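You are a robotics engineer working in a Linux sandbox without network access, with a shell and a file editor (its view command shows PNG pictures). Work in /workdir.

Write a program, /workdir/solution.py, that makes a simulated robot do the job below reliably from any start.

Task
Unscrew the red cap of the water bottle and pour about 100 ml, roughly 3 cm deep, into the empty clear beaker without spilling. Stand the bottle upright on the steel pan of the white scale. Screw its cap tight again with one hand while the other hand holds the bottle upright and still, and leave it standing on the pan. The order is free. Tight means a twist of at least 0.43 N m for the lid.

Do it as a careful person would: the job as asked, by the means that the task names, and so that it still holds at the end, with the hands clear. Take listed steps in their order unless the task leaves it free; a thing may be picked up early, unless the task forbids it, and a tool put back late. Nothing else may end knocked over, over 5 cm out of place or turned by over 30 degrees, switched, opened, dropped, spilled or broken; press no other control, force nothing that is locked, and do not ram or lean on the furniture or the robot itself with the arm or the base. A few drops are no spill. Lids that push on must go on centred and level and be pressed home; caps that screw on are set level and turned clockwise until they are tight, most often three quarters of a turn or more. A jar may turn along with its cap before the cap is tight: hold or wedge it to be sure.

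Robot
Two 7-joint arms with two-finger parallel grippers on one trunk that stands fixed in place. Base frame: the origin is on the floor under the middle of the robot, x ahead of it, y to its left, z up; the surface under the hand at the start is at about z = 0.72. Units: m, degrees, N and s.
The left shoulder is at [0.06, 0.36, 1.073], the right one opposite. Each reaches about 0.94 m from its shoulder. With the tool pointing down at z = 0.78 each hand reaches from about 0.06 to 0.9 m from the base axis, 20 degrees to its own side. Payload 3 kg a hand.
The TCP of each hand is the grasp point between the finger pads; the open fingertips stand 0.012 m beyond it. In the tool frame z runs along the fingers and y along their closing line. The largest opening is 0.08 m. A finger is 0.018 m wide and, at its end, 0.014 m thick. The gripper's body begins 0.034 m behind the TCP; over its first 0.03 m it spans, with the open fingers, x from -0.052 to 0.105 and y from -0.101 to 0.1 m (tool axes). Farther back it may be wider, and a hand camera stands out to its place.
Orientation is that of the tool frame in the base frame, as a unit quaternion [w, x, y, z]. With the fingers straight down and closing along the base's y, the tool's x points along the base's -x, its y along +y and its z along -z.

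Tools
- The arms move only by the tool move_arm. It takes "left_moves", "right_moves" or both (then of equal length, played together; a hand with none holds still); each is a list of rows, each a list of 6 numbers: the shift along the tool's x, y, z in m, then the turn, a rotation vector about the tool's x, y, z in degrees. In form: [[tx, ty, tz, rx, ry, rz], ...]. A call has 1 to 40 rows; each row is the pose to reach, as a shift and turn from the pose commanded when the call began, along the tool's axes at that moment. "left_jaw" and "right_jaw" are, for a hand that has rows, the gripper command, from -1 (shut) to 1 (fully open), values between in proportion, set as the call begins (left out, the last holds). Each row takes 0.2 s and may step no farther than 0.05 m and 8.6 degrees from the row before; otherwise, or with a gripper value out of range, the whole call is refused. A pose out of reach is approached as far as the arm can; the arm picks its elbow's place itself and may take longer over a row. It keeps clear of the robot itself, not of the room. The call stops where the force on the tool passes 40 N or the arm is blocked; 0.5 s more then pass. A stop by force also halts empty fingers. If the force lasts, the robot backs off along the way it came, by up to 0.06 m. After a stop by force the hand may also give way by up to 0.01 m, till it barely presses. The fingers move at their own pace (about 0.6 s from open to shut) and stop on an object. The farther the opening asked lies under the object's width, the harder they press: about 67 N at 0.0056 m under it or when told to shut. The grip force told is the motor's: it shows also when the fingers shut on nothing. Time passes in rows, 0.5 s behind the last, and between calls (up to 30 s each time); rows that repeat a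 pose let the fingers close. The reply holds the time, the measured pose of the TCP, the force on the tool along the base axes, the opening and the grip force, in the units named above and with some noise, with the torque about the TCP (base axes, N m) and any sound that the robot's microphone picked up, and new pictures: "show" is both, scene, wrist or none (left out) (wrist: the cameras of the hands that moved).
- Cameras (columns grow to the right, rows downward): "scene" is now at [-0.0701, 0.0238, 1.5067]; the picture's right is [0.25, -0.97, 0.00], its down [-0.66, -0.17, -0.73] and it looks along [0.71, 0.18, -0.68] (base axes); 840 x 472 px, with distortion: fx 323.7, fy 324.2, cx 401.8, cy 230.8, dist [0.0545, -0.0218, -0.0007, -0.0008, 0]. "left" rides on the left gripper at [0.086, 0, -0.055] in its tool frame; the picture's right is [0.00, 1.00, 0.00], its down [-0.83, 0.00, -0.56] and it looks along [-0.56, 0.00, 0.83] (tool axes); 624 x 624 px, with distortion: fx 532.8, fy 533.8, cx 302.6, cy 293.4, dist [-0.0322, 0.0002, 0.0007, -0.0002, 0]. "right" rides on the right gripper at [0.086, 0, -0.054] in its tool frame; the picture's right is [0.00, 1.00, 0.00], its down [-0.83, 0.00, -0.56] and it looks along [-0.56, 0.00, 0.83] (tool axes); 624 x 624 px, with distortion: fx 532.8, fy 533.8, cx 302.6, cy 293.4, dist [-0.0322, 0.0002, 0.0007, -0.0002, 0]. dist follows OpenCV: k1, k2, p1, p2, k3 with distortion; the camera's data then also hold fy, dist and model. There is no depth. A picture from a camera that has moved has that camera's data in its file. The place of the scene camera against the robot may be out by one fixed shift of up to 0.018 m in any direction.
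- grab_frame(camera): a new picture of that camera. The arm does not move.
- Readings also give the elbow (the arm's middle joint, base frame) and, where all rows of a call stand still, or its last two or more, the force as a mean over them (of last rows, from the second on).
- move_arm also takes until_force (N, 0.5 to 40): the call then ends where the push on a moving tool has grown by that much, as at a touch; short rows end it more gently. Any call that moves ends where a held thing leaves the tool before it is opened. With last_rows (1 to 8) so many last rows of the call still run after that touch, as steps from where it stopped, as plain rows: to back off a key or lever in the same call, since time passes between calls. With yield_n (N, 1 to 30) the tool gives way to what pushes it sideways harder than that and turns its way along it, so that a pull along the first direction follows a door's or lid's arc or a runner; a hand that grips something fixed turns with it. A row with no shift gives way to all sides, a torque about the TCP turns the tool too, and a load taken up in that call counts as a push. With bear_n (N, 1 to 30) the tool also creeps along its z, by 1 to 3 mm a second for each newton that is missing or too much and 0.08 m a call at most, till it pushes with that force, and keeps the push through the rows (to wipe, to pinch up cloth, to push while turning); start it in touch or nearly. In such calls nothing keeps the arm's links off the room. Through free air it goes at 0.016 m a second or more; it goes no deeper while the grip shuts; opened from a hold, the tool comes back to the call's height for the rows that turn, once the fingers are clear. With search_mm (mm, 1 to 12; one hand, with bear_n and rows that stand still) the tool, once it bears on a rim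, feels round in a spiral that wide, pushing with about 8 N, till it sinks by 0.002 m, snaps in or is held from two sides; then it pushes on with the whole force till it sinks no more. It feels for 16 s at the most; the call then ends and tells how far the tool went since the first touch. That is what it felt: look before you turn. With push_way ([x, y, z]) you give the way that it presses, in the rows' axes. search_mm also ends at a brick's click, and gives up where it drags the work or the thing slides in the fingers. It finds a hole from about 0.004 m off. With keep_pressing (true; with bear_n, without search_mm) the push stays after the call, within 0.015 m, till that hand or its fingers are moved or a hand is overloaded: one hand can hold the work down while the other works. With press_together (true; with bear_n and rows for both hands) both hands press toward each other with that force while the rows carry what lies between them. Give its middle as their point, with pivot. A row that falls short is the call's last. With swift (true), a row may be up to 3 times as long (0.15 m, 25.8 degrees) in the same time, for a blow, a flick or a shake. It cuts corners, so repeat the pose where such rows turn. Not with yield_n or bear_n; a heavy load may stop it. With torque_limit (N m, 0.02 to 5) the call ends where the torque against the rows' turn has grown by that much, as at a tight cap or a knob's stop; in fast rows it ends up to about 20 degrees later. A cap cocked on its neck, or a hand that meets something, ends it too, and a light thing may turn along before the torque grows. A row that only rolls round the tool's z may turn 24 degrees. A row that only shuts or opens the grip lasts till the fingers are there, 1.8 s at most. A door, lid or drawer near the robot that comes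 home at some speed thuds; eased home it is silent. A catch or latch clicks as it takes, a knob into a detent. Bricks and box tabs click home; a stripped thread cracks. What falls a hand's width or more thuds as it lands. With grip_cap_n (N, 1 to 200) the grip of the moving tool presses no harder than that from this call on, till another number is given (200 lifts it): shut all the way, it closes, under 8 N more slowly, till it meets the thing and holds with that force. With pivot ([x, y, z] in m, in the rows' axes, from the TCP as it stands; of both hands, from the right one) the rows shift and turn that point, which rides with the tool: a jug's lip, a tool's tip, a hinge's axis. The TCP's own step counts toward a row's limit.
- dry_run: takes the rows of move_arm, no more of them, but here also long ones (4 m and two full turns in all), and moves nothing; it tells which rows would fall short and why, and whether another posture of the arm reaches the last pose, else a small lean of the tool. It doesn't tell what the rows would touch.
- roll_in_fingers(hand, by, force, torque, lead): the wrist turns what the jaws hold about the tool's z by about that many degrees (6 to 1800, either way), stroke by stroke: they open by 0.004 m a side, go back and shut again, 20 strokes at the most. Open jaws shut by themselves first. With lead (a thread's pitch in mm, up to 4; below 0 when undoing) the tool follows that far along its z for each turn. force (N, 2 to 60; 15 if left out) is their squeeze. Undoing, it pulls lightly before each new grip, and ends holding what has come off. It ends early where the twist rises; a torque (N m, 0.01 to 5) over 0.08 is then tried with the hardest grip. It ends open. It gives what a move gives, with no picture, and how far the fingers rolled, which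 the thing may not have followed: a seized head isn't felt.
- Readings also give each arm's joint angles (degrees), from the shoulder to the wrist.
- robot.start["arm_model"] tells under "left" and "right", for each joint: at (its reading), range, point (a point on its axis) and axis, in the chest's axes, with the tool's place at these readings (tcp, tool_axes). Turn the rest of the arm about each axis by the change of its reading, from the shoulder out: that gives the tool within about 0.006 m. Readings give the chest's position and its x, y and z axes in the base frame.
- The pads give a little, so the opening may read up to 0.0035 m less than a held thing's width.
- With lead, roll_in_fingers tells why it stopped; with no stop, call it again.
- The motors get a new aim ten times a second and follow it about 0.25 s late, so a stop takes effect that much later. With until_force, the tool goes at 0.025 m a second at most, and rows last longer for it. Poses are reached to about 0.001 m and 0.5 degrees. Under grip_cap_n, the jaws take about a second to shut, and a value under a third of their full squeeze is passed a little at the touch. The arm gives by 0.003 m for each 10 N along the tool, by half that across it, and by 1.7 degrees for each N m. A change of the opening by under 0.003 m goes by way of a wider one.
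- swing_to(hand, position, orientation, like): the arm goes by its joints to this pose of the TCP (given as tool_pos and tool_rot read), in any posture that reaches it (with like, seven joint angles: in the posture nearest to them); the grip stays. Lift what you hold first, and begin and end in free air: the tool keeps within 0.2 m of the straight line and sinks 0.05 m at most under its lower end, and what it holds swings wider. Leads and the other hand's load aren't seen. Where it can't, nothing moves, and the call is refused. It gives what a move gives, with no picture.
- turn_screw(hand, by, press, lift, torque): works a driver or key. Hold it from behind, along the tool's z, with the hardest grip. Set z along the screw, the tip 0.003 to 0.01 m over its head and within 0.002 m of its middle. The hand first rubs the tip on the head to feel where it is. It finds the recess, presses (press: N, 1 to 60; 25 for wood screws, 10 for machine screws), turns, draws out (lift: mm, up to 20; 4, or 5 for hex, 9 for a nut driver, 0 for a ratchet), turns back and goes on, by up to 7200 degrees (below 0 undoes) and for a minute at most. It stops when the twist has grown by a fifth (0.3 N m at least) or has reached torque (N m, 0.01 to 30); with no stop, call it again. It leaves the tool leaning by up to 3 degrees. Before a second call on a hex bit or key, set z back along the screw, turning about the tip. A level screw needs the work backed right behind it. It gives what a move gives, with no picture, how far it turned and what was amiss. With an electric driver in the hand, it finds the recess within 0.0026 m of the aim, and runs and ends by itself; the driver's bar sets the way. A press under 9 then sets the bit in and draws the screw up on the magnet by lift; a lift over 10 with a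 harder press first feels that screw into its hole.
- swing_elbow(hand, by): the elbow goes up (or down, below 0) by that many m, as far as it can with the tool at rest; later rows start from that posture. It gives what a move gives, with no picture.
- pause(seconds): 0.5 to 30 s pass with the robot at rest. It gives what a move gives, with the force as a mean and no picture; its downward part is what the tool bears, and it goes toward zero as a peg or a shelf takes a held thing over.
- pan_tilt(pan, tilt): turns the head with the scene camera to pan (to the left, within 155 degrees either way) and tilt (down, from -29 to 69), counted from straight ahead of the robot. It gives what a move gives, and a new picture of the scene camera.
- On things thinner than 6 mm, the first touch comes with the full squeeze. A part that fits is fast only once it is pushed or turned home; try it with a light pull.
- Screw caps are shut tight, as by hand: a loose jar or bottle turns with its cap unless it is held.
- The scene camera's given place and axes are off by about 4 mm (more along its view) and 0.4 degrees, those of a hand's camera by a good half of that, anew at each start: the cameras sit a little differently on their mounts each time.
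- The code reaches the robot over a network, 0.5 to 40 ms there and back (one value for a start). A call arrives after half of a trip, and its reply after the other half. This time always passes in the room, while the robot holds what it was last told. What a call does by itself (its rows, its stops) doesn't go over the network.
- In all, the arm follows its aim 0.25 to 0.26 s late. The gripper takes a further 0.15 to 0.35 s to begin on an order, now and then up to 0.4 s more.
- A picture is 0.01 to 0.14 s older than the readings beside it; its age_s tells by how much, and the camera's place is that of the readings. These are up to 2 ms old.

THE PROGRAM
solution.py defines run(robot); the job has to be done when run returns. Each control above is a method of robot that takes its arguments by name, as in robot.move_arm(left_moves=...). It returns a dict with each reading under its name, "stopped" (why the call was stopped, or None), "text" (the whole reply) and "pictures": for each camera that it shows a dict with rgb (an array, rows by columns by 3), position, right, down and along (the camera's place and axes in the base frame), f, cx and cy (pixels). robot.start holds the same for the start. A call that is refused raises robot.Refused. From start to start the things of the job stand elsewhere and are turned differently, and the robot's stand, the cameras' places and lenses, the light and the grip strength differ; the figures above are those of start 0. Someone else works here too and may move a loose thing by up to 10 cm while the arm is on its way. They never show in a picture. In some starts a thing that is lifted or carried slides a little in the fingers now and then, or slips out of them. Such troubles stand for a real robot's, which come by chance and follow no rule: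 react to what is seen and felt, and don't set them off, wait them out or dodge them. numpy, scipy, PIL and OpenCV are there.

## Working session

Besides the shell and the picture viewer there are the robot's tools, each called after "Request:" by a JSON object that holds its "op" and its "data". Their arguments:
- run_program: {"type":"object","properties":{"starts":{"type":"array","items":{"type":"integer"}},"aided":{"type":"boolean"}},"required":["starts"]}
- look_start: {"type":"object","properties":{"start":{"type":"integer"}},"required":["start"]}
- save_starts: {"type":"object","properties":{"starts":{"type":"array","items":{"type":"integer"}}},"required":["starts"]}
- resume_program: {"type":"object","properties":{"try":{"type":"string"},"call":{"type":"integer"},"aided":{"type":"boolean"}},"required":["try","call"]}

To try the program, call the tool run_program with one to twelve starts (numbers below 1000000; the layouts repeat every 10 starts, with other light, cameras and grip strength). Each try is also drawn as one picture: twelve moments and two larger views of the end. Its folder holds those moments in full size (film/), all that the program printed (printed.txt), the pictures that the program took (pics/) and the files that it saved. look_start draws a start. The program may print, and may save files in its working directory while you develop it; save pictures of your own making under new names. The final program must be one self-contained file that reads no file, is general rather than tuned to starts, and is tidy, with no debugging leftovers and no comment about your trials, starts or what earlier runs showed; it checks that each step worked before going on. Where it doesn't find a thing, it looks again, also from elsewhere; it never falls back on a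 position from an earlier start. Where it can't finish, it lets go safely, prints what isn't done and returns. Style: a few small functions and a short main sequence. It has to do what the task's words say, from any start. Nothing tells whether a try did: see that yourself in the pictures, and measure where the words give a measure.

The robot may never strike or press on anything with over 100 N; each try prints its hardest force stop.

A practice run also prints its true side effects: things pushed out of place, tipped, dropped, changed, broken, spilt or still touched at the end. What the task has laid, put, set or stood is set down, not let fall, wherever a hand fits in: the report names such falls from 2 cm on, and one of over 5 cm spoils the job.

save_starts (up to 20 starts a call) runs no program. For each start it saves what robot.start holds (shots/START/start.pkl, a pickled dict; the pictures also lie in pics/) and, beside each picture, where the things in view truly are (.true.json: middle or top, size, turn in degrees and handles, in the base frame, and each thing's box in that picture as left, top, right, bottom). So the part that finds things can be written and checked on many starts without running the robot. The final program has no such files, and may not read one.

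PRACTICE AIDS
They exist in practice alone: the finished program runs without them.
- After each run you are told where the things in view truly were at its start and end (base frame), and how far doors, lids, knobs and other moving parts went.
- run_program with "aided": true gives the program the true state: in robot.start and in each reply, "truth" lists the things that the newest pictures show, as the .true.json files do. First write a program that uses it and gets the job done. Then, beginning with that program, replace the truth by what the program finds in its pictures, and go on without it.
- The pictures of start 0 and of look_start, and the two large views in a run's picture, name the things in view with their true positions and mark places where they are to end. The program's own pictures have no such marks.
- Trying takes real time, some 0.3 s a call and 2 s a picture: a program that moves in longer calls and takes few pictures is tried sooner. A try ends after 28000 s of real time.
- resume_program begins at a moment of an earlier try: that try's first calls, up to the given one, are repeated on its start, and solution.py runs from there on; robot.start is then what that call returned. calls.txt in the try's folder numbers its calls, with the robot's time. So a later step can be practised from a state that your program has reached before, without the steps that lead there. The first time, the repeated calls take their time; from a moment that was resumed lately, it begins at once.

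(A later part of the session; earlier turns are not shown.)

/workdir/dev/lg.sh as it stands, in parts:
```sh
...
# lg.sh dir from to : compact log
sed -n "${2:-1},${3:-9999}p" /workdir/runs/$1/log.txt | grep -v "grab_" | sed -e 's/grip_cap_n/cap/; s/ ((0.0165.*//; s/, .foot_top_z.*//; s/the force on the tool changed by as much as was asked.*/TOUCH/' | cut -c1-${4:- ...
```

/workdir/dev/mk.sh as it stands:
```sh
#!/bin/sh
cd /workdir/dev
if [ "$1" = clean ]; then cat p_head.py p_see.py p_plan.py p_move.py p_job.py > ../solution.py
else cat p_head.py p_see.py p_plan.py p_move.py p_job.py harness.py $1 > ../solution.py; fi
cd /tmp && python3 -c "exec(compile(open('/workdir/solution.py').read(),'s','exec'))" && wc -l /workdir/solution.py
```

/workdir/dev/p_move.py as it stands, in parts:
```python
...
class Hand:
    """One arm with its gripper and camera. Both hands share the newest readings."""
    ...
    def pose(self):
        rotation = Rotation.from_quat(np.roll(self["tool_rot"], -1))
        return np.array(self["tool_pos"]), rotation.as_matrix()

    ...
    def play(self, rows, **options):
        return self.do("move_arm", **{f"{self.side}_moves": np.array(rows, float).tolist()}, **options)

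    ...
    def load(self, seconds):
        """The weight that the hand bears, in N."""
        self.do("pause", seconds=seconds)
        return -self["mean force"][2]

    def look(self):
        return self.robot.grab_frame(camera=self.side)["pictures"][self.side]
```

```bash
cd /workdir; for s in 22 29; do echo == $s; awk '/>> pour_by_weight/,/<< pour_by_weight/' runs/024_start$s/log.txt | grep -v grab_ | sed 's/, .foot_top_z.*//' | cut -c1-130; done; for s in 20 28; do echo == $s; awk '/>> pour_by_weight/,/<< pour_by_weight/' runs/024_start$s/log.txt | grep -E "pause|find_lip" | cut -c1-100; done
```

```text
== 22
>> pour_by_weight left right Pour(h=-50,drop=0.04,lift=0.075)
49 t156 pause seconds=14 l[0.6483,0.0435,0.9061] F[0.05,-0.02,-3.19] w0.0705
50 t161 move_ L=21 l[0.6823,0.0708,0.8549] F[-0.18,-0.08,-3.02] w0.0706 q[-24,53,42,113,130,51,80]
      TRUE ter bottle [0.694 0.075 0.856] {'yaw': -58.0, 'tilt': 85
<< find_lip [ 0.1283 -0.013   0.0017]
52 t163 move_ L=7 l[0.6884,0.0734,0.8603] F[-0.02,-0.03,-3.12] w0.0706 q[-24,53,43,112,130,51,82]
      TRUE ter bottle [0.7   0.078 0.861] {'yaw': -54.0, 'tilt': 87
53 t166 pause seconds=2.5 l[0.6884,0.0733,0.8603] F[0.09,0.06,-3.1] w0.0706
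54 t171 pause seconds=4 l[0.6884,0.0733,0.8603] F[0.0,-0.03,-3.12] w0.0706
<< find_lip [ 0.1283 -0.013   0.0021]
56 t173 move_ L=7 l[0.6885,0.0733,0.8656] F[-0.13,-0.1,-3.38] w0.0706 q[-25,52,44,112,129,50,85]
      TRUE ter bottle [0.701 0.078 0.866] {'yaw': -51.0, 'tilt': 89
57 t176 pause seconds=2.5 l[0.6885,0.0733,0.8657] F[-0.08,0.01,-3.08] w0.0705
58 t180 pause seconds=4 l[0.6885,0.0733,0.8657] F[-0.08,-0.12,-2.86] w0.0705
<< find_lip [ 0.1281 -0.013   0.002 ]
60 t182 move_ L=6 l[0.6889,0.0741,0.8687] F[0.25,0.14,-2.99] w0.0705 q[-25,52,44,113,130,50,86]
      TRUE ter bottle [0.701 0.078 0.869] {'yaw': -49.0, 'tilt': 91
61 t185 pause seconds=2.5 l[0.6889,0.074,0.8687] F[-0.03,-0.08,-2.71] w0.0705
62 t196 pause seconds=10 l[0.6889,0.074,0.8687] F[-0.06,0.0,-2.64] w0.0705
<< find_lip [ 0.1278 -0.013   0.0018]
64 t197 move_ L=6 l[0.6889,0.074,0.8729] F[-0.04,0.16,-2.22] w0.0705 q[-26,52,45,113,130,49,88]
      TRUE ter bottle [0.701 0.078 0.872] {'yaw': -46.0, 'tilt': 93
65 t200 pause seconds=2.5 l[0.6889,0.074,0.873] F[-0.11,0.09,-2.31] w0.0705
66 t211 pause seconds=10 l[0.6888,0.074,0.873] F[-0.01,0.04,-2.05] w0.0705
67 t216 move_ L=22 l[0.6536,0.0441,0.9051] F[-0.19,-0.06,-2.02] w0.0702 q[-11,37,32,121,141,58,2]
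      TRUE ter bottle [0.656 0.041 0.917] {'yaw': -108.0, 'tilt': 1
<< pour_by_weight 116.3
== 29
>> pour_by_weight left right Pour(h=-110,drop=0.025,lift=0.04)
52 t170 pause seconds=14 l[0.2519,0.1783,0.87] F[-0.04,-0.07,-3.24] w0.0679
53 t175 move_ L=21 l[0.2936,0.1638,0.8405] F[0.19,-0.01,-3.22] w0.0679 q[-21,30,19,153,66,81,88]
      TRUE ter bottle [0.296 0.158 0.841] {'yaw': -115.0, 'tilt': 84
<< find_lip [ 0.1243 -0.013   0.007 ]
55 t177 move_ L=7 l[0.3027,0.1631,0.846] F[0.06,-0.02,-3.41] w0.0663 q[-20,29,19,152,66,82,92]
      TRUE ter bottle [0.304 0.158 0.846] {'yaw': -113.0, 'tilt': 87
56 t180 pause seconds=2.5 l[0.3027,0.1631,0.846] F[-0.09,-0.03,-3.34] w0.0663
57 t185 pause seconds=4 l[0.3027,0.1631,0.846] F[-0.02,-0.03,-3.17] w0.0663
<< find_lip [ 0.1236 -0.013   0.0076]
59 t187 move_ L=6 l[0.3041,0.1632,0.8496] F[0.04,-0.11,-3.26] w0.0663 q[-20,28,19,152,66,83,94]
      TRUE ter bottle [0.305 0.158 0.85 ] {'yaw': -112.0, 'tilt': 89
60 t190 pause seconds=2.5 l[0.304,0.1631,0.8496] F[0.05,0.05,-3.19] w0.0663
61 t194 pause seconds=4 l[0.304,0.1632,0.8496] F[0.05,0.1,-3.12] w0.0663
<< find_lip [ 0.1234 -0.013   0.0073]
63 t196 move_ L=7 l[0.3046,0.1632,0.8549] F[-0.08,-0.09,-2.89] w0.0663 q[-20,27,19,152,66,83,97]
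      TRUE ter bottle [0.306 0.158 0.855] {'yaw': -109.0, 'tilt': 91
64 t199 pause seconds=2.5 l[0.3046,0.1632,0.8549] F[-0.17,0.03,-2.93] w0.0662
65 t204 pause seconds=4 l[0.3046,0.1632,0.8549] F[-0.14,0.04,-2.58] w0.0662
<< find_lip [ 0.1232 -0.013   0.0072]
67 t205 move_ L=4 l[0.3055,0.1629,0.857] F[-0.3,0.09,-2.38] w0.0662 q[-20,26,19,152,66,84,97]
      TRUE ter bottle [0.306 0.157 0.857] {'yaw': -109.0, 'tilt': 91
68 t208 pause seconds=2.5 l[0.3054,0.1629,0.857] F[0.08,-0.03,-2.26] w0.0662
69 t219 pause seconds=10 l[0.3054,0.1629,0.857] F[0.0,0.08,-2.48] w0.0662
<< find_lip [ 0.1231 -0.013   0.007 ]
71 t220 move_ L=4 l[0.3054,0.1619,0.8581] F[0.0,0.08,-2.29] w0.0662 q[-20,26,19,152,66,84,98]
72 t223 pause seconds=2.5 l[0.3054,0.1619,0.8581] F[0.08,0.14,-2.21] w0.0662
73 t234 pause seconds=10 l[0.3054,0.1619,0.8582] F[-0.04,-0.02,-1.96] w0.0662
74 t239 move_ L=22 l[0.2615,0.1783,0.8706] F[-0.25,0.13,-1.78] w0.0663 q[-28,21,23,160,64,82,4]
      TRUE ter bottle [0.26  0.174 0.867] {'yaw': -155.0, 'tilt': 1
<< pour_by_weight 130.6
== 20
50 t157 pause seconds=14 l[0.371,-0.0087,0.8703] F[0.04,-0.05,-3.24] w0.0699
<< find_lip [ 0.1338 -0.013   0.003 ]
54 t166 pause seconds=2.5 l[0.415,-0.0022,0.8455] F[-0.02,-0.13,-3.26] w0.0699
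55 t171 pause seconds=4 l[0.415,-0.0022,0.8455] F[-0.03,0.11,-3.13] w0.0699
<< find_lip [ 0.1336 -0.013   0.0033]
58 t176 pause seconds=2.5 l[0.4151,-0.0022,0.8497] F[-0.08,-0.08,-3.12] w0.0699
59 t180 pause seconds=4 l[0.4151,-0.0022,0.8497] F[-0.08,-0.03,-3.23] w0.0699
<< find_lip [ 0.1336 -0.013   0.0033]
62 t186 pause seconds=2.5 l[0.4154,-0.0002,0.855] F[-0.06,-0.18,-2.77] w0.0695
63 t190 pause seconds=4 l[0.4153,-0.0002,0.855] F[-0.08,-0.06,-2.46] w0.0695
<< find_lip [ 0.1337 -0.013   0.0032]
66 t194 pause seconds=2.5 l[0.4162,-0.0017,0.8567] F[0.02,0.13,-2.51] w0.0695
67 t205 pause seconds=10 l[0.4163,-0.0017,0.8567] F[0.03,0.07,-2.24] w0.0695
== 28
48 t155 pause seconds=14 l[0.6808,-0.0259,0.9047] F[0.02,-0.02,-3.21] w0.0709
<< find_lip [ 0.1307 -0.013   0.0033]
52 t165 pause seconds=2.5 l[0.7247,-0.0023,0.8458] F[-0.06,-0.01,-3.21] w0.0709
53 t169 pause seconds=4 l[0.7247,-0.0023,0.8458] F[-0.12,0.06,-3.13] w0.0709
<< find_lip [ 0.1306 -0.013   0.0036]
56 t174 pause seconds=2.5 l[0.7238,-0.0028,0.851] F[0.02,-0.1,-3.17] w0.0709
57 t179 pause seconds=4 l[0.7238,-0.0028,0.851] F[0.03,-0.12,-2.98] w0.0709
<< find_lip [ 0.1305 -0.013   0.0036]
60 t184 pause seconds=2.5 l[0.7232,-0.0009,0.8542] F[0.07,-0.04,-2.68] w0.0709
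61 t194 pause seconds=10 l[0.7232,-0.0009,0.8542] F[-0.02,0.03,-2.41] w0.0709
<< find_lip [ 0.1307 -0.013   0.0037]
64 t198 pause seconds=2.5 l[0.7245,-0.0023,0.857] F[-0.06,0.04,-2.28] w0.0708
65 t209 pause seconds=10 l[0.7244,-0.0023,0.857] F[-0.04,0.0,-2.23] w0.0708
```

```bash
cd /workdir; awk '/>> stand_back/,0' runs/024_start29/log.txt | grep -v grab_ | sed 's/, .foot_top_z.*//; s/the force on the tool changed by as much as was asked.*/TOUCH/' | cut -c1-290
```

```text
>> stand_back left -80
>> shift left ([0.4116 0.2464 0.86  ],arr)
75 t242 move_ L=16 l[0.4117,0.2459,0.86] F[0.41,0.35,-2.06] w0.0663 q[-36,27,19,150,80,83,6]
      TRUE ter bottle [0.413 0.241 0.853] {'yaw': -125.0, 'tilt': 0
>> set_down left 0.83
76 t244 move_ L=16 until_force=3 l[0.4117,0.2459,0.8495] F[-0.2,0.2,-1.5] w0.0663 q[-36,29,18,149,79,82,4] !! stopped in row 6 (left hand): TOUCH
      TRUE ter bottle [0.413 0.241 0.842] {'yaw': -125.0, 'tilt': 0
77 t246 move_ L=4 grip_cap_n=200 L_jaw=1 l[0.4122,0.2459,0.8491] F[0.01,0.24,-0.37] w0.0799 q[-36,29,18,149,79,82,4]
      TRUE ter bottle [0.415 0.242 0.841] {'yaw': -125.0, 'tilt': 0
>> screw_on left right -80
>> measure_neck right [0.4122 0.2424 0.72  ]
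78 t249 move_ R=15 r[0.4122,0.243,1.0097] F[0.0,0.12,-0.22] w0.0344 q[35,33,31,85,-18,66,20]
      TRUE lid [0.412 0.243 1.01 ] {'yaw': 14.0, 'tilt': 0
<< open_bottle [0.4126 0.2379 0.72  ]
80 t253 move_ R=17 r[0.4123,0.2421,1.0085] F[-0.32,-0.13,0.0] w0.0344 q[25,39,47,85,-29,69,-64]
<< open_bottle [0.4174 0.2397 0.72  ]
<< measure_neck [0.4141 0.2412 0.72  ]
>> grip_body left [0.4141 0.2412 0.72  ] -80
82 t255 move_ L=5 until_force=3 l[0.4125,0.2452,0.8295] F[-0.5,-0.2,-0.4] w0.0799 q[-36,33,18,148,79,81,2]
      TRUE lid [0.413 0.242 1.009] {'yaw': 103.0, 'tilt': 0
83 t256 move_ L=3 l[0.4135,0.2454,0.8298] F[-0.17,-0.1,0.02] w0.0799 q[-36,33,18,147,79,81,2]
84 t260 move_ L=9 grip_cap_n=35 L_jaw=-1 l[0.4134,0.2452,0.83] F[0.0,-0.01,0.24] w0.0668 q[-36,33,18,148,79,81,3]
      TRUE ter bottle [0.414 0.241 0.842] {'yaw': -125.0, 'tilt': 0
>> measure_neck right [0.4141 0.2412 0.72  ]
85 t264 move_ R=17 r[0.4153,0.2411,1.009] F[-0.03,-0.04,-0.26] w0.0344 q[35,33,31,85,-18,66,20]
      TRUE lid [0.415 0.241 1.01 ] {'yaw': 14.0, 'tilt': 0
<< open_bottle [0.4126 0.2376 0.72  ]
87 t268 move_ R=17 r[0.4133,0.241,1.0086] F[0.0,-0.37,-0.44] w0.0344 q[25,38,46,85,-29,69,-64]
<< open_bottle [0.4161 0.2394 0.72  ]
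<< measure_neck [0.4135 0.2403 0.72  ]
89 t271 move_ R=9 r[0.4134,0.2406,0.9809] F[0.02,-0.24,-0.32] w0.0344 q[30,37,38,88,-24,64,-22]
      TRUE lid [0.413 0.24  0.982] {'yaw': 59.0, 'tilt': 0
90 t272 move_ R=3 r[0.4137,0.2404,0.9794] F[0.31,0.1,0.13] w0.0344 q[30,37,38,88,-24,64,-22]
      TRUE lid [0.414 0.24  0.98 ] {'yaw': 58.0, 'tilt': 0
91 t274 move_ R=11 until_force=4 r[0.4136,0.2401,0.9577] F[-0.1,2.0,1.2] w0.0344 q[30,38,37,89,-25,61,-21] !! stopped in row 9 (right hand): TOUCH
      TRUE lid [0.413 0.24  0.959] {'yaw': 58.0, 'tilt': 0
92 t303 roll_ by=900 force=40 torque=0.65 lead=3 r[0.4134,0.2405,0.9553] F[0.15,-0.01,-0.2] w0.0523 q[38,35,27,89,-17,60,9] T[0.01,0.01,0.01] !! fingers rolled: 261.0 | strokes: 4 | stopped: the twist at the wrist rose to the torque asked for
      TRUE lid [0.414 0.24  0.956] {'yaw': 154.0, 'tilt': 0
93 t304 move_ R=4 grip_cap_n=200 R_jaw=0.5 r[0.4133,0.2405,0.9553] F[0.02,0.05,-0.13] w0.0599 q[38,35,27,89,-17,60,9]
94 t306 move_ R=4 r[0.4125,0.2407,1.0082] F[-0.19,-0.01,0.07] w0.0599 q[38,32,28,86,-16,65,8]
95 t307 move_ R=5 r[0.4132,0.2406,1.009] F[0.1,0.8,0.1] w0.0599 q[32,34,36,86,-21,67,-43]
>> stand_on_pan left right -80
96 t309 move_ L=4 grip_cap_n=200 L_jaw=1 l[0.4128,0.2449,0.8301] F[0.0,0.06,0.06] w0.0799 q[-36,33,18,147,79,81,3]
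97 t311 move_ L=7 l[0.3999,0.3176,0.8308] F[-0.09,-0.09,-0.05] w0.0799 q[-40,32,11,145,68,86,5]
>> search right [ 0.5308 -0.1964  0.76  ] 0.45
98 t316 move_ R=23 r[0.3945,-0.3548,1.0519] F[-0.08,-0.24,0.15] w0.0599 q[-7,-42,5,160,12,56,-58]
<< search ([ 0.5259 -0.1972  0.76  ],-67.38)
>> carry right [ 0.5259 -0.1972  0.76  ]
>> measure_neck right [0.4135 0.2403 0.72  ]
100 t328 move_ R=23 r[0.4123,0.2397,1.0085] F[-0.06,-0.15,0.1] w0.0599 q[27,37,43,86,-26,68,24]
<< closed_bottle [0.4128 0.2388 0.72  ]
102 t332 move_ R=17 r[0.4136,0.2404,1.0084] F[-0.02,0.04,0.09] w0.0599 q[18,44,57,84,-37,72,-60]
<< closed_bottle [0.4152 0.2406 0.72  ]
<< measure_neck [0.4132 0.2409 0.72  ]
>> grip_cap right [0.4132 0.2409 0.72  ]
104 t335 move_ R=9 r[0.4137,0.2414,0.9846] F[0.0,0.03,-0.03] w0.0599 q[22,42,49,86,-33,68,-17]
105 t337 move_ R=8 until_force=5 r[0.4128,0.2407,0.9531] F[-0.2,0.1,-0.8] w0.0599 q[23,43,48,88,-34,64,-16]
106 t338 move_ R=3 r[0.4125,0.2407,0.9544] F[-0.11,0.24,0.12] w0.0599 q[23,43,48,88,-34,64,-16]
107 t339 move_ R=3 r[0.4133,0.2418,0.9543] F[0.06,0.33,0.38] w0.0599 q[23,43,48,88,-34,64,-16]
108 t340 move_ R=3 r[0.4134,0.2408,0.9544] F[-0.38,-0.1,0.02] w0.0599 q[23,43,48,88,-34,64,-17]
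109 t344 move_ R=9 grip_cap_n=22 R_jaw=-1 r[0.4135,0.2408,0.9543] F[0.0,0.03,0.08] w0.0344 q[23,43,48,88,-34,64,-17]
110 t347 move_ R=11 r[0.413,0.2402,1.0791] F[0.45,-0.01,-1.98] w0.0344 q[22,37,52,78,-29,78,-20]
      TRUE ter bottle [0.413 0.241 0.966] {'yaw': -125.0, 'tilt': 0
      TRUE lid [0.413 0.241 1.081] {'yaw': 154.0, 'tilt': 0
111 t352 move_ R=22 r[0.5196,-0.1785,1.0794] F[0.0,0.1,-1.5] w0.0344 q[-24,-13,43,128,10,62,-42]
      TRUE ter bottle [ 0.52  -0.178  0.967] {'yaw': -164.0, 'tilt': 0
      TRUE lid [ 0.52  -0.178  1.081] {'yaw': 115.0, 'tilt': 0
112 t353 move_ R=3 r[0.5262,-0.1966,1.0782] F[0.15,-0.24,-2.17] w0.0344 q[-25,-13,42,128,10,62,-42]
      TRUE ter bottle [ 0.527 -0.197  0.965] {'yaw': -166.0, 'tilt': 0
      TRUE lid [ 0.526 -0.196  1.079] {'yaw': 114.0, 'tilt': 0
>> set_down right 0.994
113 t360 move_ R=34 until_force=3 r[0.5264,-0.1962,0.9938] F[1.3,-0.3,0.0] w0.0344 q[-25,-5,44,135,4,49,-38] !! stopped in row 31 (right hand): TOUCH
      TRUE ter bottle [ 0.526 -0.196  0.881] {'yaw': -166.0, 'tilt': 0
      TRUE lid [ 0.526 -0.196  0.995] {'yaw': 114.0, 'tilt': 0
114 t362 move_ R=4 grip_cap_n=200 R_jaw=0.75 r[0.5264,-0.1963,0.9937] F[-0.1,-0.03,-0.03] w0.0705 q[-25,-5,44,135,4,49,-38]
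115 t363 move_ R=4 r[0.5257,-0.1967,1.0482] F[-0.45,-0.3,0.54] w0.0705 q[-24,-10,42,131,8,57,-41]
>> measure_neck right [ 0.5259 -0.1972  0.76  ]
116 t366 move_ R=11 r[0.5265,-0.1967,1.0494] F[-0.23,0.23,-0.14] w0.0705 q[-27,-11,45,131,9,57,3]
<< closed_bottle [ 0.5241 -0.1986  0.76  ]
118 t370 move_ R=17 r[0.5257,-0.198,1.0497] F[-0.02,0.18,0.02] w0.0705 q[-19,-10,37,131,7,58,-85]
<< closed_bottle [ 0.5274 -0.1984  0.76  ]
<< measure_neck [ 0.5256 -0.1969  0.76  ]
120 t372 move_ R=5 r[0.5262,-0.1983,1.12] F[-0.1,-0.11,0.27] w0.0705 q[-18,-14,35,124,8,68,-87]
121 t374 move_ L=11 l[0.399,0.3171,1.1202] F[-0.18,-0.04,0.78] w0.0799 q[-43,-23,10,157,76,109,42]
```

```bash
cd /workdir/dev; cat > e8.py <<'E'
def _run(robot):
    rd=dict(robot.start); left=Hand(robot,'left',rd); right=Hand(robot,'right',rd)
    def tilt(): return np.degrees(np.arccos(left.pose[1][2,0]))
    print(round(tilt(),2),left.load(6))
    out=[]
    for i in range(24):
        left.play([[0,0,0,0,0,-0.25]],pivot=[0.128,-0.013,0.004]); out.append(f'{tilt():.2f}')
        if i%3==2:
            a=left.load(2); t=tilt(); b=left.load(7); print(*out,f'| {t:.2f} {tilt():.2f}',a,b,left.pose[0]); out=[]
            if b<2.2: break
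    print(left.load(10)); right.look()
E
./mk.sh e8.py
```

```text
786 /workdir/solution.py
```

Request:
{"op": "resume_program", "data": {"try": "024_start22", "call": 52, "aided": true}}

```text
start 22: the program ran to its end; ended at 266 s after 38 calls; force stops 0; side effects: water bottle tipped; water bottle is still touched; water bottle/cap is still touched; picture: runs/025_start22/film.png
truly, at the start (base frame, m): deionised water bottle middle [0.572, 0.374, 0.841], turned -101.0 degrees; lab beaker middle [0.788, 0.154, 0.767], turned -15.0 degrees; top of the scale pan top [0.693, -0.005, 0.76], turned -79.0 degrees; lid middle [0.572, 0.374, 0.955], turned -101.0 degrees; scale tare button middle [0.595, -0.077, 0.759], slid to -0.0 (shut 0.0, open 0.004); scale pan middle [0.693, -0.005, 0.757], slid to 0.0002 (shut 0.0, open 0.004); counting scale middle [0.664, -0.011, 0.738], turned -79.0 degrees
truly, at the end (base frame, m): deionised water bottle middle [0.703, 0.076, 0.872], turned -46.0 degrees; lab beaker middle [0.788, 0.154, 0.767], turned -15.0 degrees; top of the scale pan top [0.693, -0.005, 0.76], turned -79.0 degrees; lid middle [0.71, -0.026, 1.083], turned 37.0 degrees; scale pan middle [0.693, -0.005, 0.757], slid to 0.0002 (shut 0.0, open 0.004); counting scale middle [0.664, -0.011, 0.738], turned -79.0 degrees; scale tare button middle [0.595, -0.077, 0.759], slid to -0.0 (shut 0.0, open 0.004); circuit board middle [0.885, 0.176, 0.784], turned -90.0 degrees; circuit board middle [0.925, 0.176, 0.784], turned -90.0 degrees; board rack middle [0.93, 0.176, 0.745], turned -90.0 degrees; circuit board middle [0.965, 0.176, 0.784], turned -90.0 degrees; relay middle [0.972, -0.032, 0.737], turned -90.0 degrees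; relay middle [0.761, -0.232, 0.738], turned -90.0 degrees; circuit board middle [0.97, -0.084, 0.73], turned -90.0 degrees; relay pocket tray middle [0.725, -0.294, 0.726], turned -90.0 degrees; relay middle [0.74, 0.479, 0.739], turned -92.0 degrees
truly, parts that move: scale tare button slides from 0 (shut) to 4 (open) mm: -0 at the start, -0 to -0 on the way, -0 at the end; scale pan slides from 0 (shut) to 4 (open) mm: 0.2 at the start, 0.2 to 0.2 on the way, 0.2 at the end
87.11 3.29
87.71 87.71 88.08 | 87.96 87.96 3.1 3.27 [0.6892 0.0728 0.8624]
87.96 88.60 88.60 | 88.60 88.60 3.12 3.15 [0.6897 0.0731 0.8631]
89.00 89.10 89.50 | 89.50 89.50 2.91 2.95 [0.6896 0.0733 0.866 ]
89.50 90.14 90.14 | 90.14 90.14 2.86 2.72 [0.6898 0.0732 0.8671]
90.52 90.71 91.11 | 91.11 91.11 2.64 2.39 [0.6909 0.0738 0.8689]
91.11 91.78 91.78 | 91.71 91.71 2.19 2.32 [0.6901 0.0736 0.8705]
91.71 92.21 92.43 | 92.43 92.43 2.24 2.08 [0.69   0.0737 0.8727]
1.99
```

```bash
cd /workdir/runs; for s in 20 22 28 29; do echo $s $(stat -c '%y' 024_start$s/solution.py 024_start$s/log.txt | cut -c12-19); done
```

```text
20 19:57:13 20:25:37
22 19:57:13 20:28:43
28 19:57:14 20:29:29
29 19:57:04 20:32:23
```

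```bash
cd /workdir/dev; ls; cat mk.sh; cat p_head.py; cat p_move.py
```

```text
e1.py
e2.py
e3.py
e4.py
e5.py
e6.py
e7.py
e8.py
harness.py
k1.py
k2.py
kin.py
lg.sh
lib.py
mk.sh
mont.py
p_head.py
p_job.py
p_move.py
p_plan.py
p_see.py
pic.py
t1.py
t2.py
t3.py
t4.py
t5.py
#!/bin/sh
cd /workdir/dev
if [ "$1" = clean ]; then cat p_head.py p_see.py p_plan.py p_move.py p_job.py > ../solution.py
else cat p_head.py p_see.py p_plan.py p_move.py p_job.py harness.py $1 > ../solution.py; fi
cd /tmp && python3 -c "exec(compile(open('/workdir/solution.py').read(),'s','exec'))" && wc -l /workdir/solution.py
"""Open the water bottle, pour 100 ml into the beaker, close it and stand it on the scale.

The left hand holds the bottle by its body and pours by weight; the right hand works the cap
and watches the pour.
"""
import cv2
import numpy as np
from scipy import ndimage
from scipy.optimize import least_squares
from scipy.spatial.transform import Rotation

UP = np.array([0.0, 0.0, 1.0])
BENCH = 0.72
AREA = np.array([[0.15, -0.6], [1.05, 0.7]])
SHOULDER = {"left": np.array([0.06, 0.36, 1.073]), "right": np.array([0.06, -0.36, 1.073])}
CAMERA = np.array([0.086, 0.0, -0.055])

# Sizes in m; heights count from the foot of each thing. Red parts are (radius, height) circles.
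BOTTLE_RADIUS, MOUTH_HEIGHT, MOUTH_RADIUS = 0.038, 0.243, 0.013
RING = [(0.0158, 0.2225)]
CAP = [(0.0165, 0.2195), (0.0172, 0.2245), (0.0172, 0.2435), (0.0150, 0.2460)]
RIM_HEIGHT, RIM_RADIUS = 0.094, 0.0345
PAN_HEIGHT, CLUTTER_HEIGHT = 0.040, 0.135
DISPLAY = np.array([-0.031, -0.112, 0.0])

# Grips, and the left hand and the bottle in it as balls (x, y, z, radius) in the tool frame.
GRIP_HEIGHT, GRIP_SHORT, CAP_GRIP_HEIGHT, RUN_UP = 0.110, 0.004, 0.234, 0.075
HAND = np.array([[0, y, z, r] for y, z, r in [
    (-0.045, -0.005, 0.018), (0.045, -0.005, 0.018), (-0.072, -0.065, 0.036), (0.072, -0.065, 0.036),
    (0, -0.07, 0.05), (0, -0.14, 0.055), (0, -0.2, 0.065), (0, -0.26, 0.055)]]
    + [[0.085, 0, -0.06, 0.028]])
BODY = np.array([[x, 0, GRIP_SHORT, r] for x, r in [
    (-0.078, 0.04), (-0.02, 0.038), (0.04, 0.038), (0.11, 0.024)]])
LADEN = np.vstack([HAND, BODY])
LIFTS = (0.02, 0.04, 0.075, 0.125, 0.165)
HOVER, HIGH = 0.055, 1.12
INWARD = {"left": -1, "right": 1}
TOP_POSTURE, SIDE_POSTURE = [0, 0, 0, 110, 0, 70, 0], [-25, -15, 25, 150, 100, 85, 45]
STATIONS = [((0.31, 0.26, 0), (0.31, -0.16, 0)), ((0.66, 0.42, -90), (0.66, -0.28, 90)),
            ((0.45, 0.3, 40), (0.45, -0.25, -35)), ((0.6, 0.2, 0), (0.6, -0.2, 0))]
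WATER, ML_PER_NEWTON, TIGHT = 100, 102, 0.65


class Trouble(Exception):
    """A step did not work out."""


# ---------------------------------------------------------------- geometry

def turn(axis, degrees):
    return Rotation.from_rotvec(np.radians(degrees) * np.asarray(axis, float)).as_matrix()


def toward(heading):
    return turn(UP, heading)[:, 0]


def bearing(vector):
    return np.degrees(np.arctan2(vector[..., 1], vector[..., 0]))


def apart(a, b):
    """Distance on the level."""
    return np.linalg.norm((a - b)[..., :2], axis=-1)


def at_height(point, z):
    return np.array([point[0], point[1], z])


def from_above(heading):
    """Fingers down, the camera looking toward the heading."""
    return turn(UP, heading) @ np.diag([-1.0, 1.0, -1.0])


def from_the_side(heading):
    """Fingers level and toward the heading, the camera on top."""
    return np.column_stack([UP, toward(heading - 90), toward(heading)])


def between(start, end, step=0.03, degrees=7.0):
    """Evenly spaced poses after start, up to end."""
    shift = end[0] - start[0]
    spin = Rotation.from_matrix(start[1].T @ end[1]).as_rotvec()
    count = 1 + int(max(np.linalg.norm(shift) / step, np.degrees(np.linalg.norm(spin)) / degrees))
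    shares = np.arange(1, count + 1)[:, None] / count
    return list(zip(start[0] + shares * shift,
                    start[1] @ Rotation.from_rotvec(shares * spin).as_matrix()))


def circles(profile):
    """Points on the (radius, height) circles of a round thing that stands at the origin."""
    angle = np.radians(np.arange(0, 360, 6))
    return np.vstack([np.column_stack([r * np.cos(angle), r * np.sin(angle), h + 0 * angle])
                      for r, h in profile])



# ---------------------------------------------------------------- moving

class Hand:
    """One arm with its gripper and camera. Both hands share the newest readings."""

    def __init__(self, robot, side, readings):
        self.robot, self.side, self.readings = robot, side, readings

    def __getitem__(self, name):
        return self.readings[f"{self.side}_{name}"]

    @property
    def pose(self):
        rotation = Rotation.from_quat(np.roll(self["tool_rot"], -1))
        return np.array(self["tool_pos"]), rotation.as_matrix()

    def outward(self, point):
        return bearing(point - SHOULDER[self.side])

    def do(self, control, **arguments):
        """Use a control of the robot; tells why it stopped, or None."""
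        self.readings.update(getattr(self.robot, control)(**arguments))
        return self.readings["stopped"]

    def play(self, rows, **options):
        return self.do("move_arm", **{f"{self.side}_moves": np.array(rows, float).tolist()}, **options)

    def rows(self, poses):
        position, rotation = self.pose
        return [[*(p - position) @ rotation,
                 *Rotation.from_matrix(rotation.T @ r).as_rotvec(degrees=True)] for p, r in poses]

    def go(self, *poses, step=0.035, degrees=7.0):
        """Move through the poses in free air."""
        way = [pose for start, end in zip([self.pose, *poses], poses)
               for pose in between(start, end, step, degrees)] + [poses[-1]] * 2
        for first in range(0, len(way) - 2, 22):
            last = first + 22 if first + 24 < len(way) else None
            stopped = self.play(self.rows(way[first:last]))
            if stopped:
                raise Trouble(f"the {self.side} arm was stopped: {stopped}")

    def settle(self, pose):
        """Move to a pose and correct what is missing."""
        for _ in range(3):
            if np.linalg.norm(self.pose[0] - pose[0]) < 0.0008:
                break
            self.go(pose, step=0.02)
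        if np.linalg.norm(self.pose[0] - pose[0]) > 0.004:
            raise Trouble(f"the {self.side} arm does not reach far enough")

    def touches(self, pose, force, step=0.005):
        """Move slowly toward a pose; True if something was met on the way."""
        way = between(self.pose, pose, max(step, np.linalg.norm(pose[0] - self.pose[0]) / 36))
        return self.play(self.rows(way + [pose]), until_force=force) is not None

    def rise(self, z):
        position, rotation = self.pose
        if position[2] < z - 0.005:
            self.go((at_height(position, z), rotation))

    def travel(self, pose):
        """Go to a pose by way of a height that clears the bottle."""
        z = max(min(pose[0][2], HIGH), self.pose[0][2])
        self.go((at_height(self.pose[0], z), self.pose[1]), (at_height(pose[0], z), pose[1]), pose)

    def swing(self, pose, posture):
        quaternion = np.roll(Rotation.from_matrix(pose[1]).as_quat(), 1)
        self.do("swing_to", hand=self.side, position=pose[0].tolist(),
                orientation=quaternion.tolist(), like=posture)

    def unwind(self):
        """Roll the right wrist back to the middle of its range."""
        roll = -45 - self["joint angles"][6]
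        self.play([[0, 0, 0, 0, 0, a] for a in np.linspace(0, roll, 3 + int(abs(roll) / 15))[1:]])

    def jaws(self, width, force=200):
        """Ask for an opening and wait for the fingers; tells the opening that they reach."""
        self.play([[0] * 6] * (4 if width else 9), grip_cap_n=force,
                  **{f"{self.side}_jaw": width / 0.04 - 1})
        return self["gripper_width"]

    def load(self, seconds):
        """The weight that the hand bears, in N."""
        self.do("pause", seconds=seconds)
        return -self["mean force"][2]

    def look(self):
        return self.robot.grab_frame(camera=self.side)["pictures"][self.side]
```

```bash
cd /workdir/dev; cat p_job.py
```

```text
# ---------------------------------------------------------------- looking for things

def survey(left, right):
    """Look over the bench from several sides until the bottle, beaker and scale are found."""
    pictures = []
    for stations in STATIONS:
        for hand, (x, y, heading) in zip((left, right), stations):
            hand.travel((np.array([x, y, 1.22]), from_above(heading)))
            pictures.append(hand.look())
        if len(pictures) >= 4:
            bottles = [foot for picture in pictures for foot in find_caps(picture)]
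            beaker, scale = find_beaker(pictures), find_scale(pictures[::-1])
            if bottles and beaker is not None and scale:
                return Bench(pictures, np.median(bottles, axis=0), beaker, scale)
    raise Trouble("the bottle, the beaker or the scale is not to be seen")


def view_of(hand, target, distance, twist):
    """A pose from which the hand's camera looks down at a target, past the fingers."""
    rotation = from_above(hand.outward(target) + twist) @ turn([0, 1, 0], -8)
    return target - rotation @ (CAMERA + distance * np.array([-0.56, 0, 0.83])), rotation


def search(hand, target, find, distance=0.4):
    """Look at a target, if need be from other sides, until find(picture) gives something."""
    for twist, farther in (30, 0), (65, 0), (-10, 0), (45, 0.1), (-45, 0.1):
        hand.travel(view_of(hand, target, distance + farther, INWARD[hand.side] * twist))
        found = find(hand.look())
        if found is not None:
            return found
    raise Trouble("a thing is no longer to be seen where it stood")


def closed_bottle(picture, guess):
    feet = [foot for foot in find_caps(picture, guess[2]) if apart(foot, guess) < 0.2]
    return min(feet, key=lambda foot: apart(foot, guess), default=None)


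def open_bottle(picture, guess):
    shift = find_ring(picture, guess + circles(RING), np.eye(3)[:2])
    return None if shift is None else guess + shift


def measure_neck(hand, guess, find):
    """The bottle's foot, from two close views whose camera errors cancel; the hand ends above it."""
    for _ in range(4):
        middle = hand.outward(guess) + 35 * INWARD[hand.side]
        feet, turns = [], []
        for heading in middle - 45, middle + 45:
            hand.travel(top_grip(guess + HOVER * UP, heading))
            feet.append(find(hand.look(), guess))
            turns.append(turn(UP, heading)[:2, :2])
        if all(foot is not None and apart(foot, guess) < 0.02 for foot in feet):
            error = np.linalg.solve(turns[0] - turns[1], (feet[0] - feet[1])[:2])
            if np.linalg.norm(error) < 0.009:
                return feet[0] - [*turns[0] @ error, 0]
        guess = search(hand, guess + 0.23 * UP, lambda picture: find(picture, guess), 0.3)
    raise Trouble("the bottle's neck cannot be made out")


# ---------------------------------------------------------------- the steps of the job

def park(hand):
    hand.travel((np.array([0.38, -0.4 * INWARD[hand.side], HIGH]), from_above(0)))


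def grip_cap(hand, foot):
    """Close the fingers on the cap from above."""
    heading = hand.outward(foot) + 35 * INWARD[hand.side]
    hand.go(top_grip(foot + 0.03 * UP, heading))
    if hand.touches(top_grip(foot, heading), 5):
        raise Trouble("the fingers do not get round the cap")
    hand.settle(top_grip(foot, heading))
    if not 0.029 < hand.jaws(0, force=22) < 0.038:
        raise Trouble("the fingers missed the cap")


def set_down(hand, z):
    """Lower the bottle until it stands; z is the hand's height that is expected then."""
    position, rotation = hand.pose
    if not hand.touches((at_height(position, z - 0.012), rotation), 3, step=0.003):
        raise Trouble("the bottle finds nothing to stand on")


def carry(hand, bench, target):
    """Take the closed bottle by its cap and stand it at the target."""
    bench.bottle = foot = measure_neck(hand, bench.bottle, closed_bottle)
    grip_cap(hand, foot)
    rotation = hand.pose[1]
    lift = bench.lift_needed(side_grip(foot, 0), side_grip(at_height(target, BENCH), 0), BODY)
    z = BENCH + lift + CAP_GRIP_HEIGHT
    hand.go((at_height(foot, z), rotation), step=0.015)
    heading = hand.outward(target) + 35 * INWARD[hand.side]
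    hand.go((at_height(target, z), from_above(heading)), step=0.02)
    set_down(hand, target[2] + CAP_GRIP_HEIGHT)
    bench.bottle = target
    hand.jaws(0.07)
    hand.rise(target[2] + CAP_GRIP_HEIGHT + HOVER)


def grip_body(left, foot, heading):
    """Close the left hand round the bottle, softly enough not to crush it."""
    grip = side_grip(foot, heading)
    if left.touches(grip, 3):
        raise Trouble("the fingers do not get round the bottle")
    left.settle(grip)
    if not 0.06 < left.jaws(0, force=35) < 0.076:
        raise Trouble("the fingers missed the bottle")


def take_hold(left, right, bench):
    """Bring the bottle to where both hands reach it and hold it there with the left hand."""
    park(right)
    for _ in range(5):
        spot, heading = work_spot(bench)
        if spot is not bench.bottle:
            carry(left, bench, spot)
            continue
        position, rotation = side_grip(spot - RUN_UP * toward(heading), heading)
        left.rise(HIGH)
        left.swing((at_height(position, HIGH), rotation), SIDE_POSTURE)
        left.jaws(0.08)
        left.go((position, rotation), step=0.025)
        bench.bottle = measure_neck(right, spot, closed_bottle)
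        if apart(bench.bottle, spot) < 0.015:
            left.settle(side_grip(bench.bottle - RUN_UP * toward(heading), heading))
            grip_body(left, bench.bottle, heading)
            return heading
        park(right)
        left.rise(HIGH)
        left.swing((np.array([0.4, 0.36, HIGH]), from_above(0)), TOP_POSTURE)
    raise Trouble("the bottle does not stay where the hands can work on it")


def unscrew(right, bench):
    bench.bottle = measure_neck(right, bench.bottle, closed_bottle)
    grip_cap(right, bench.bottle)
    for _ in range(3):
        right.do("roll_in_fingers", hand="right", by=-900, force=40, torque=2, lead=-3)
        if "come off" in right.readings["text"]:
            right.rise(BENCH + CAP_GRIP_HEIGHT + HOVER)
            right.unwind()
            return
    raise Trouble("the cap does not come off")


def find_lip(picture, pose, lip):
    """Where the bottle's lip is in the tool frame, from the red ring behind it."""
    ring = circles(RING)[:, [2, 0, 1]] + lip + [-MOUTH_HEIGHT, MOUTH_RADIUS, 0]
    shift = find_ring(picture, pose[0] + ring @ pose[1].T, pose[1].T[[0, 2]])
    if shift is None:
        raise Trouble("the bottle's mouth is not to be seen")
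    return lip + shift @ pose[1]


def beaker_near(picture, guess):
    return find_beaker([picture], guess - 0.17, guess + 0.17, 0.001)


def bring_over(left, right, bench):
    """Lift the open bottle and bring it, upright, next to the beaker; tells the way to pour."""
    for _ in range(4):
        rim = bench.beaker + RIM_HEIGHT * UP
        bench.beaker = search(right, rim, lambda picture: beaker_near(picture, rim), 0.42)
        pour = pours(bench)[0]
        shift(left, bench, pour.pose(0))
        seen = beaker_near(right.look(), rim)
        if seen is not None and apart(seen, bench.beaker) < 0.006:
            return pour
    raise Trouble("the beaker does not stay in place")


def shift(left, bench, pose):
    """Move the upright bottle in the left hand to a pose, as low as the things around allow."""
    ends = left.pose, pose
    low = [(at_height(p, BENCH + GRIP_HEIGHT), r) for p, r in ends]
    lift = max(bench.lift_needed(*low, LADEN), 0.03)
    left.go(*[(at_height(p, max(p[2], BENCH + GRIP_HEIGHT + lift)), r) for p, r in ends], pose,
            step=0.015, degrees=4)


def pour_by_weight(left, right, pour):
    """Tip the bottle bit by bit until it is lighter by the water wanted; tells the ml poured."""
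    full, poured = left.load(14), 0.0
    tilt = np.interp(full, [3.3, 5.0], [85, 60])
    left.go(*pour.poses(0, tilt), step=0.015, degrees=5.5)
    while poured < WATER - 8 and tilt < 110:
        pour.lip = find_lip(right.look(), left.pose, pour.lip)
        tilt += np.clip((WATER - poured) / 35, 0.2, 2.1)
        left.go(pour.pose(tilt), step=0.005, degrees=0.5)
        left.load(2.5)
        poured = ML_PER_NEWTON * (full - left.load(4 if poured < 20 else 10))
    left.go(*pour.poses(tilt, 0), step=0.015, degrees=5.5)
    return poured


def stand_back(left, bench, heading):
    """Stand the open bottle where it was opened, and let it settle upright."""
    shift(left, bench, side_grip(bench.bottle + 0.03 * UP, heading))
    set_down(left, BENCH + GRIP_HEIGHT)
    left.jaws(0.08)


def screw_on(left, right, bench, heading):
    bench.bottle = measure_neck(right, bench.bottle, open_bottle)
    grip_body(left, bench.bottle, heading)
    bench.bottle = foot = measure_neck(right, bench.bottle, open_bottle)
    yaw = right.outward(foot) + 35
    right.settle(top_grip(foot + 0.026 * UP, yaw))
    right.touches(top_grip(foot - 0.004 * UP, yaw), 4, step=0.003)
    if right.pose[0][2] > BENCH + CAP_GRIP_HEIGHT + 0.009:
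        right.play([[0] * 6] * 3, bear_n=6, search_mm=5)
    if right.pose[0][2] > BENCH + CAP_GRIP_HEIGHT + 0.009:
        raise Trouble("the cap does not go over the neck")
    for _ in range(3):
        right.do("roll_in_fingers", hand="right", by=900, force=40, torque=TIGHT, lead=3)
        if "rose to the torque" in right.readings["text"]:
            right.jaws(0.06)
            right.rise(BENCH + CAP_GRIP_HEIGHT + HOVER)
            right.unwind()
            return
    raise Trouble("the cap does not get tight")


def stand_on_pan(left, right, bench, heading):
    left.jaws(0.08)
    left.go(side_grip(bench.bottle - RUN_UP * toward(heading), heading), step=0.015)
    bench.pan, bench.scale_yaw = search(right, bench.pan, lambda p: find_scale([p]), 0.45)
    carry(right, bench, bench.pan)
    bench.bottle = measure_neck(right, bench.bottle, closed_bottle)


def run(robot):
    readings = dict(robot.start)
    left, right = Hand(robot, "left", readings), Hand(robot, "right", readings)
    try:
        bench = survey(left, right)
        heading = take_hold(left, right, bench)
        unscrew(right, bench)
        poured = pour_by_weight(left, right, bring_over(left, right, bench))
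        stand_back(left, bench, heading)
        screw_on(left, right, bench, heading)
        stand_on_pan(left, right, bench, heading)
        right.rise(HIGH)
        left.rise(HIGH)
        print(f"Done: about {poured:.0f} ml poured.")
    except (Trouble, robot.Refused) as trouble:
        print("Not done:", trouble)
```

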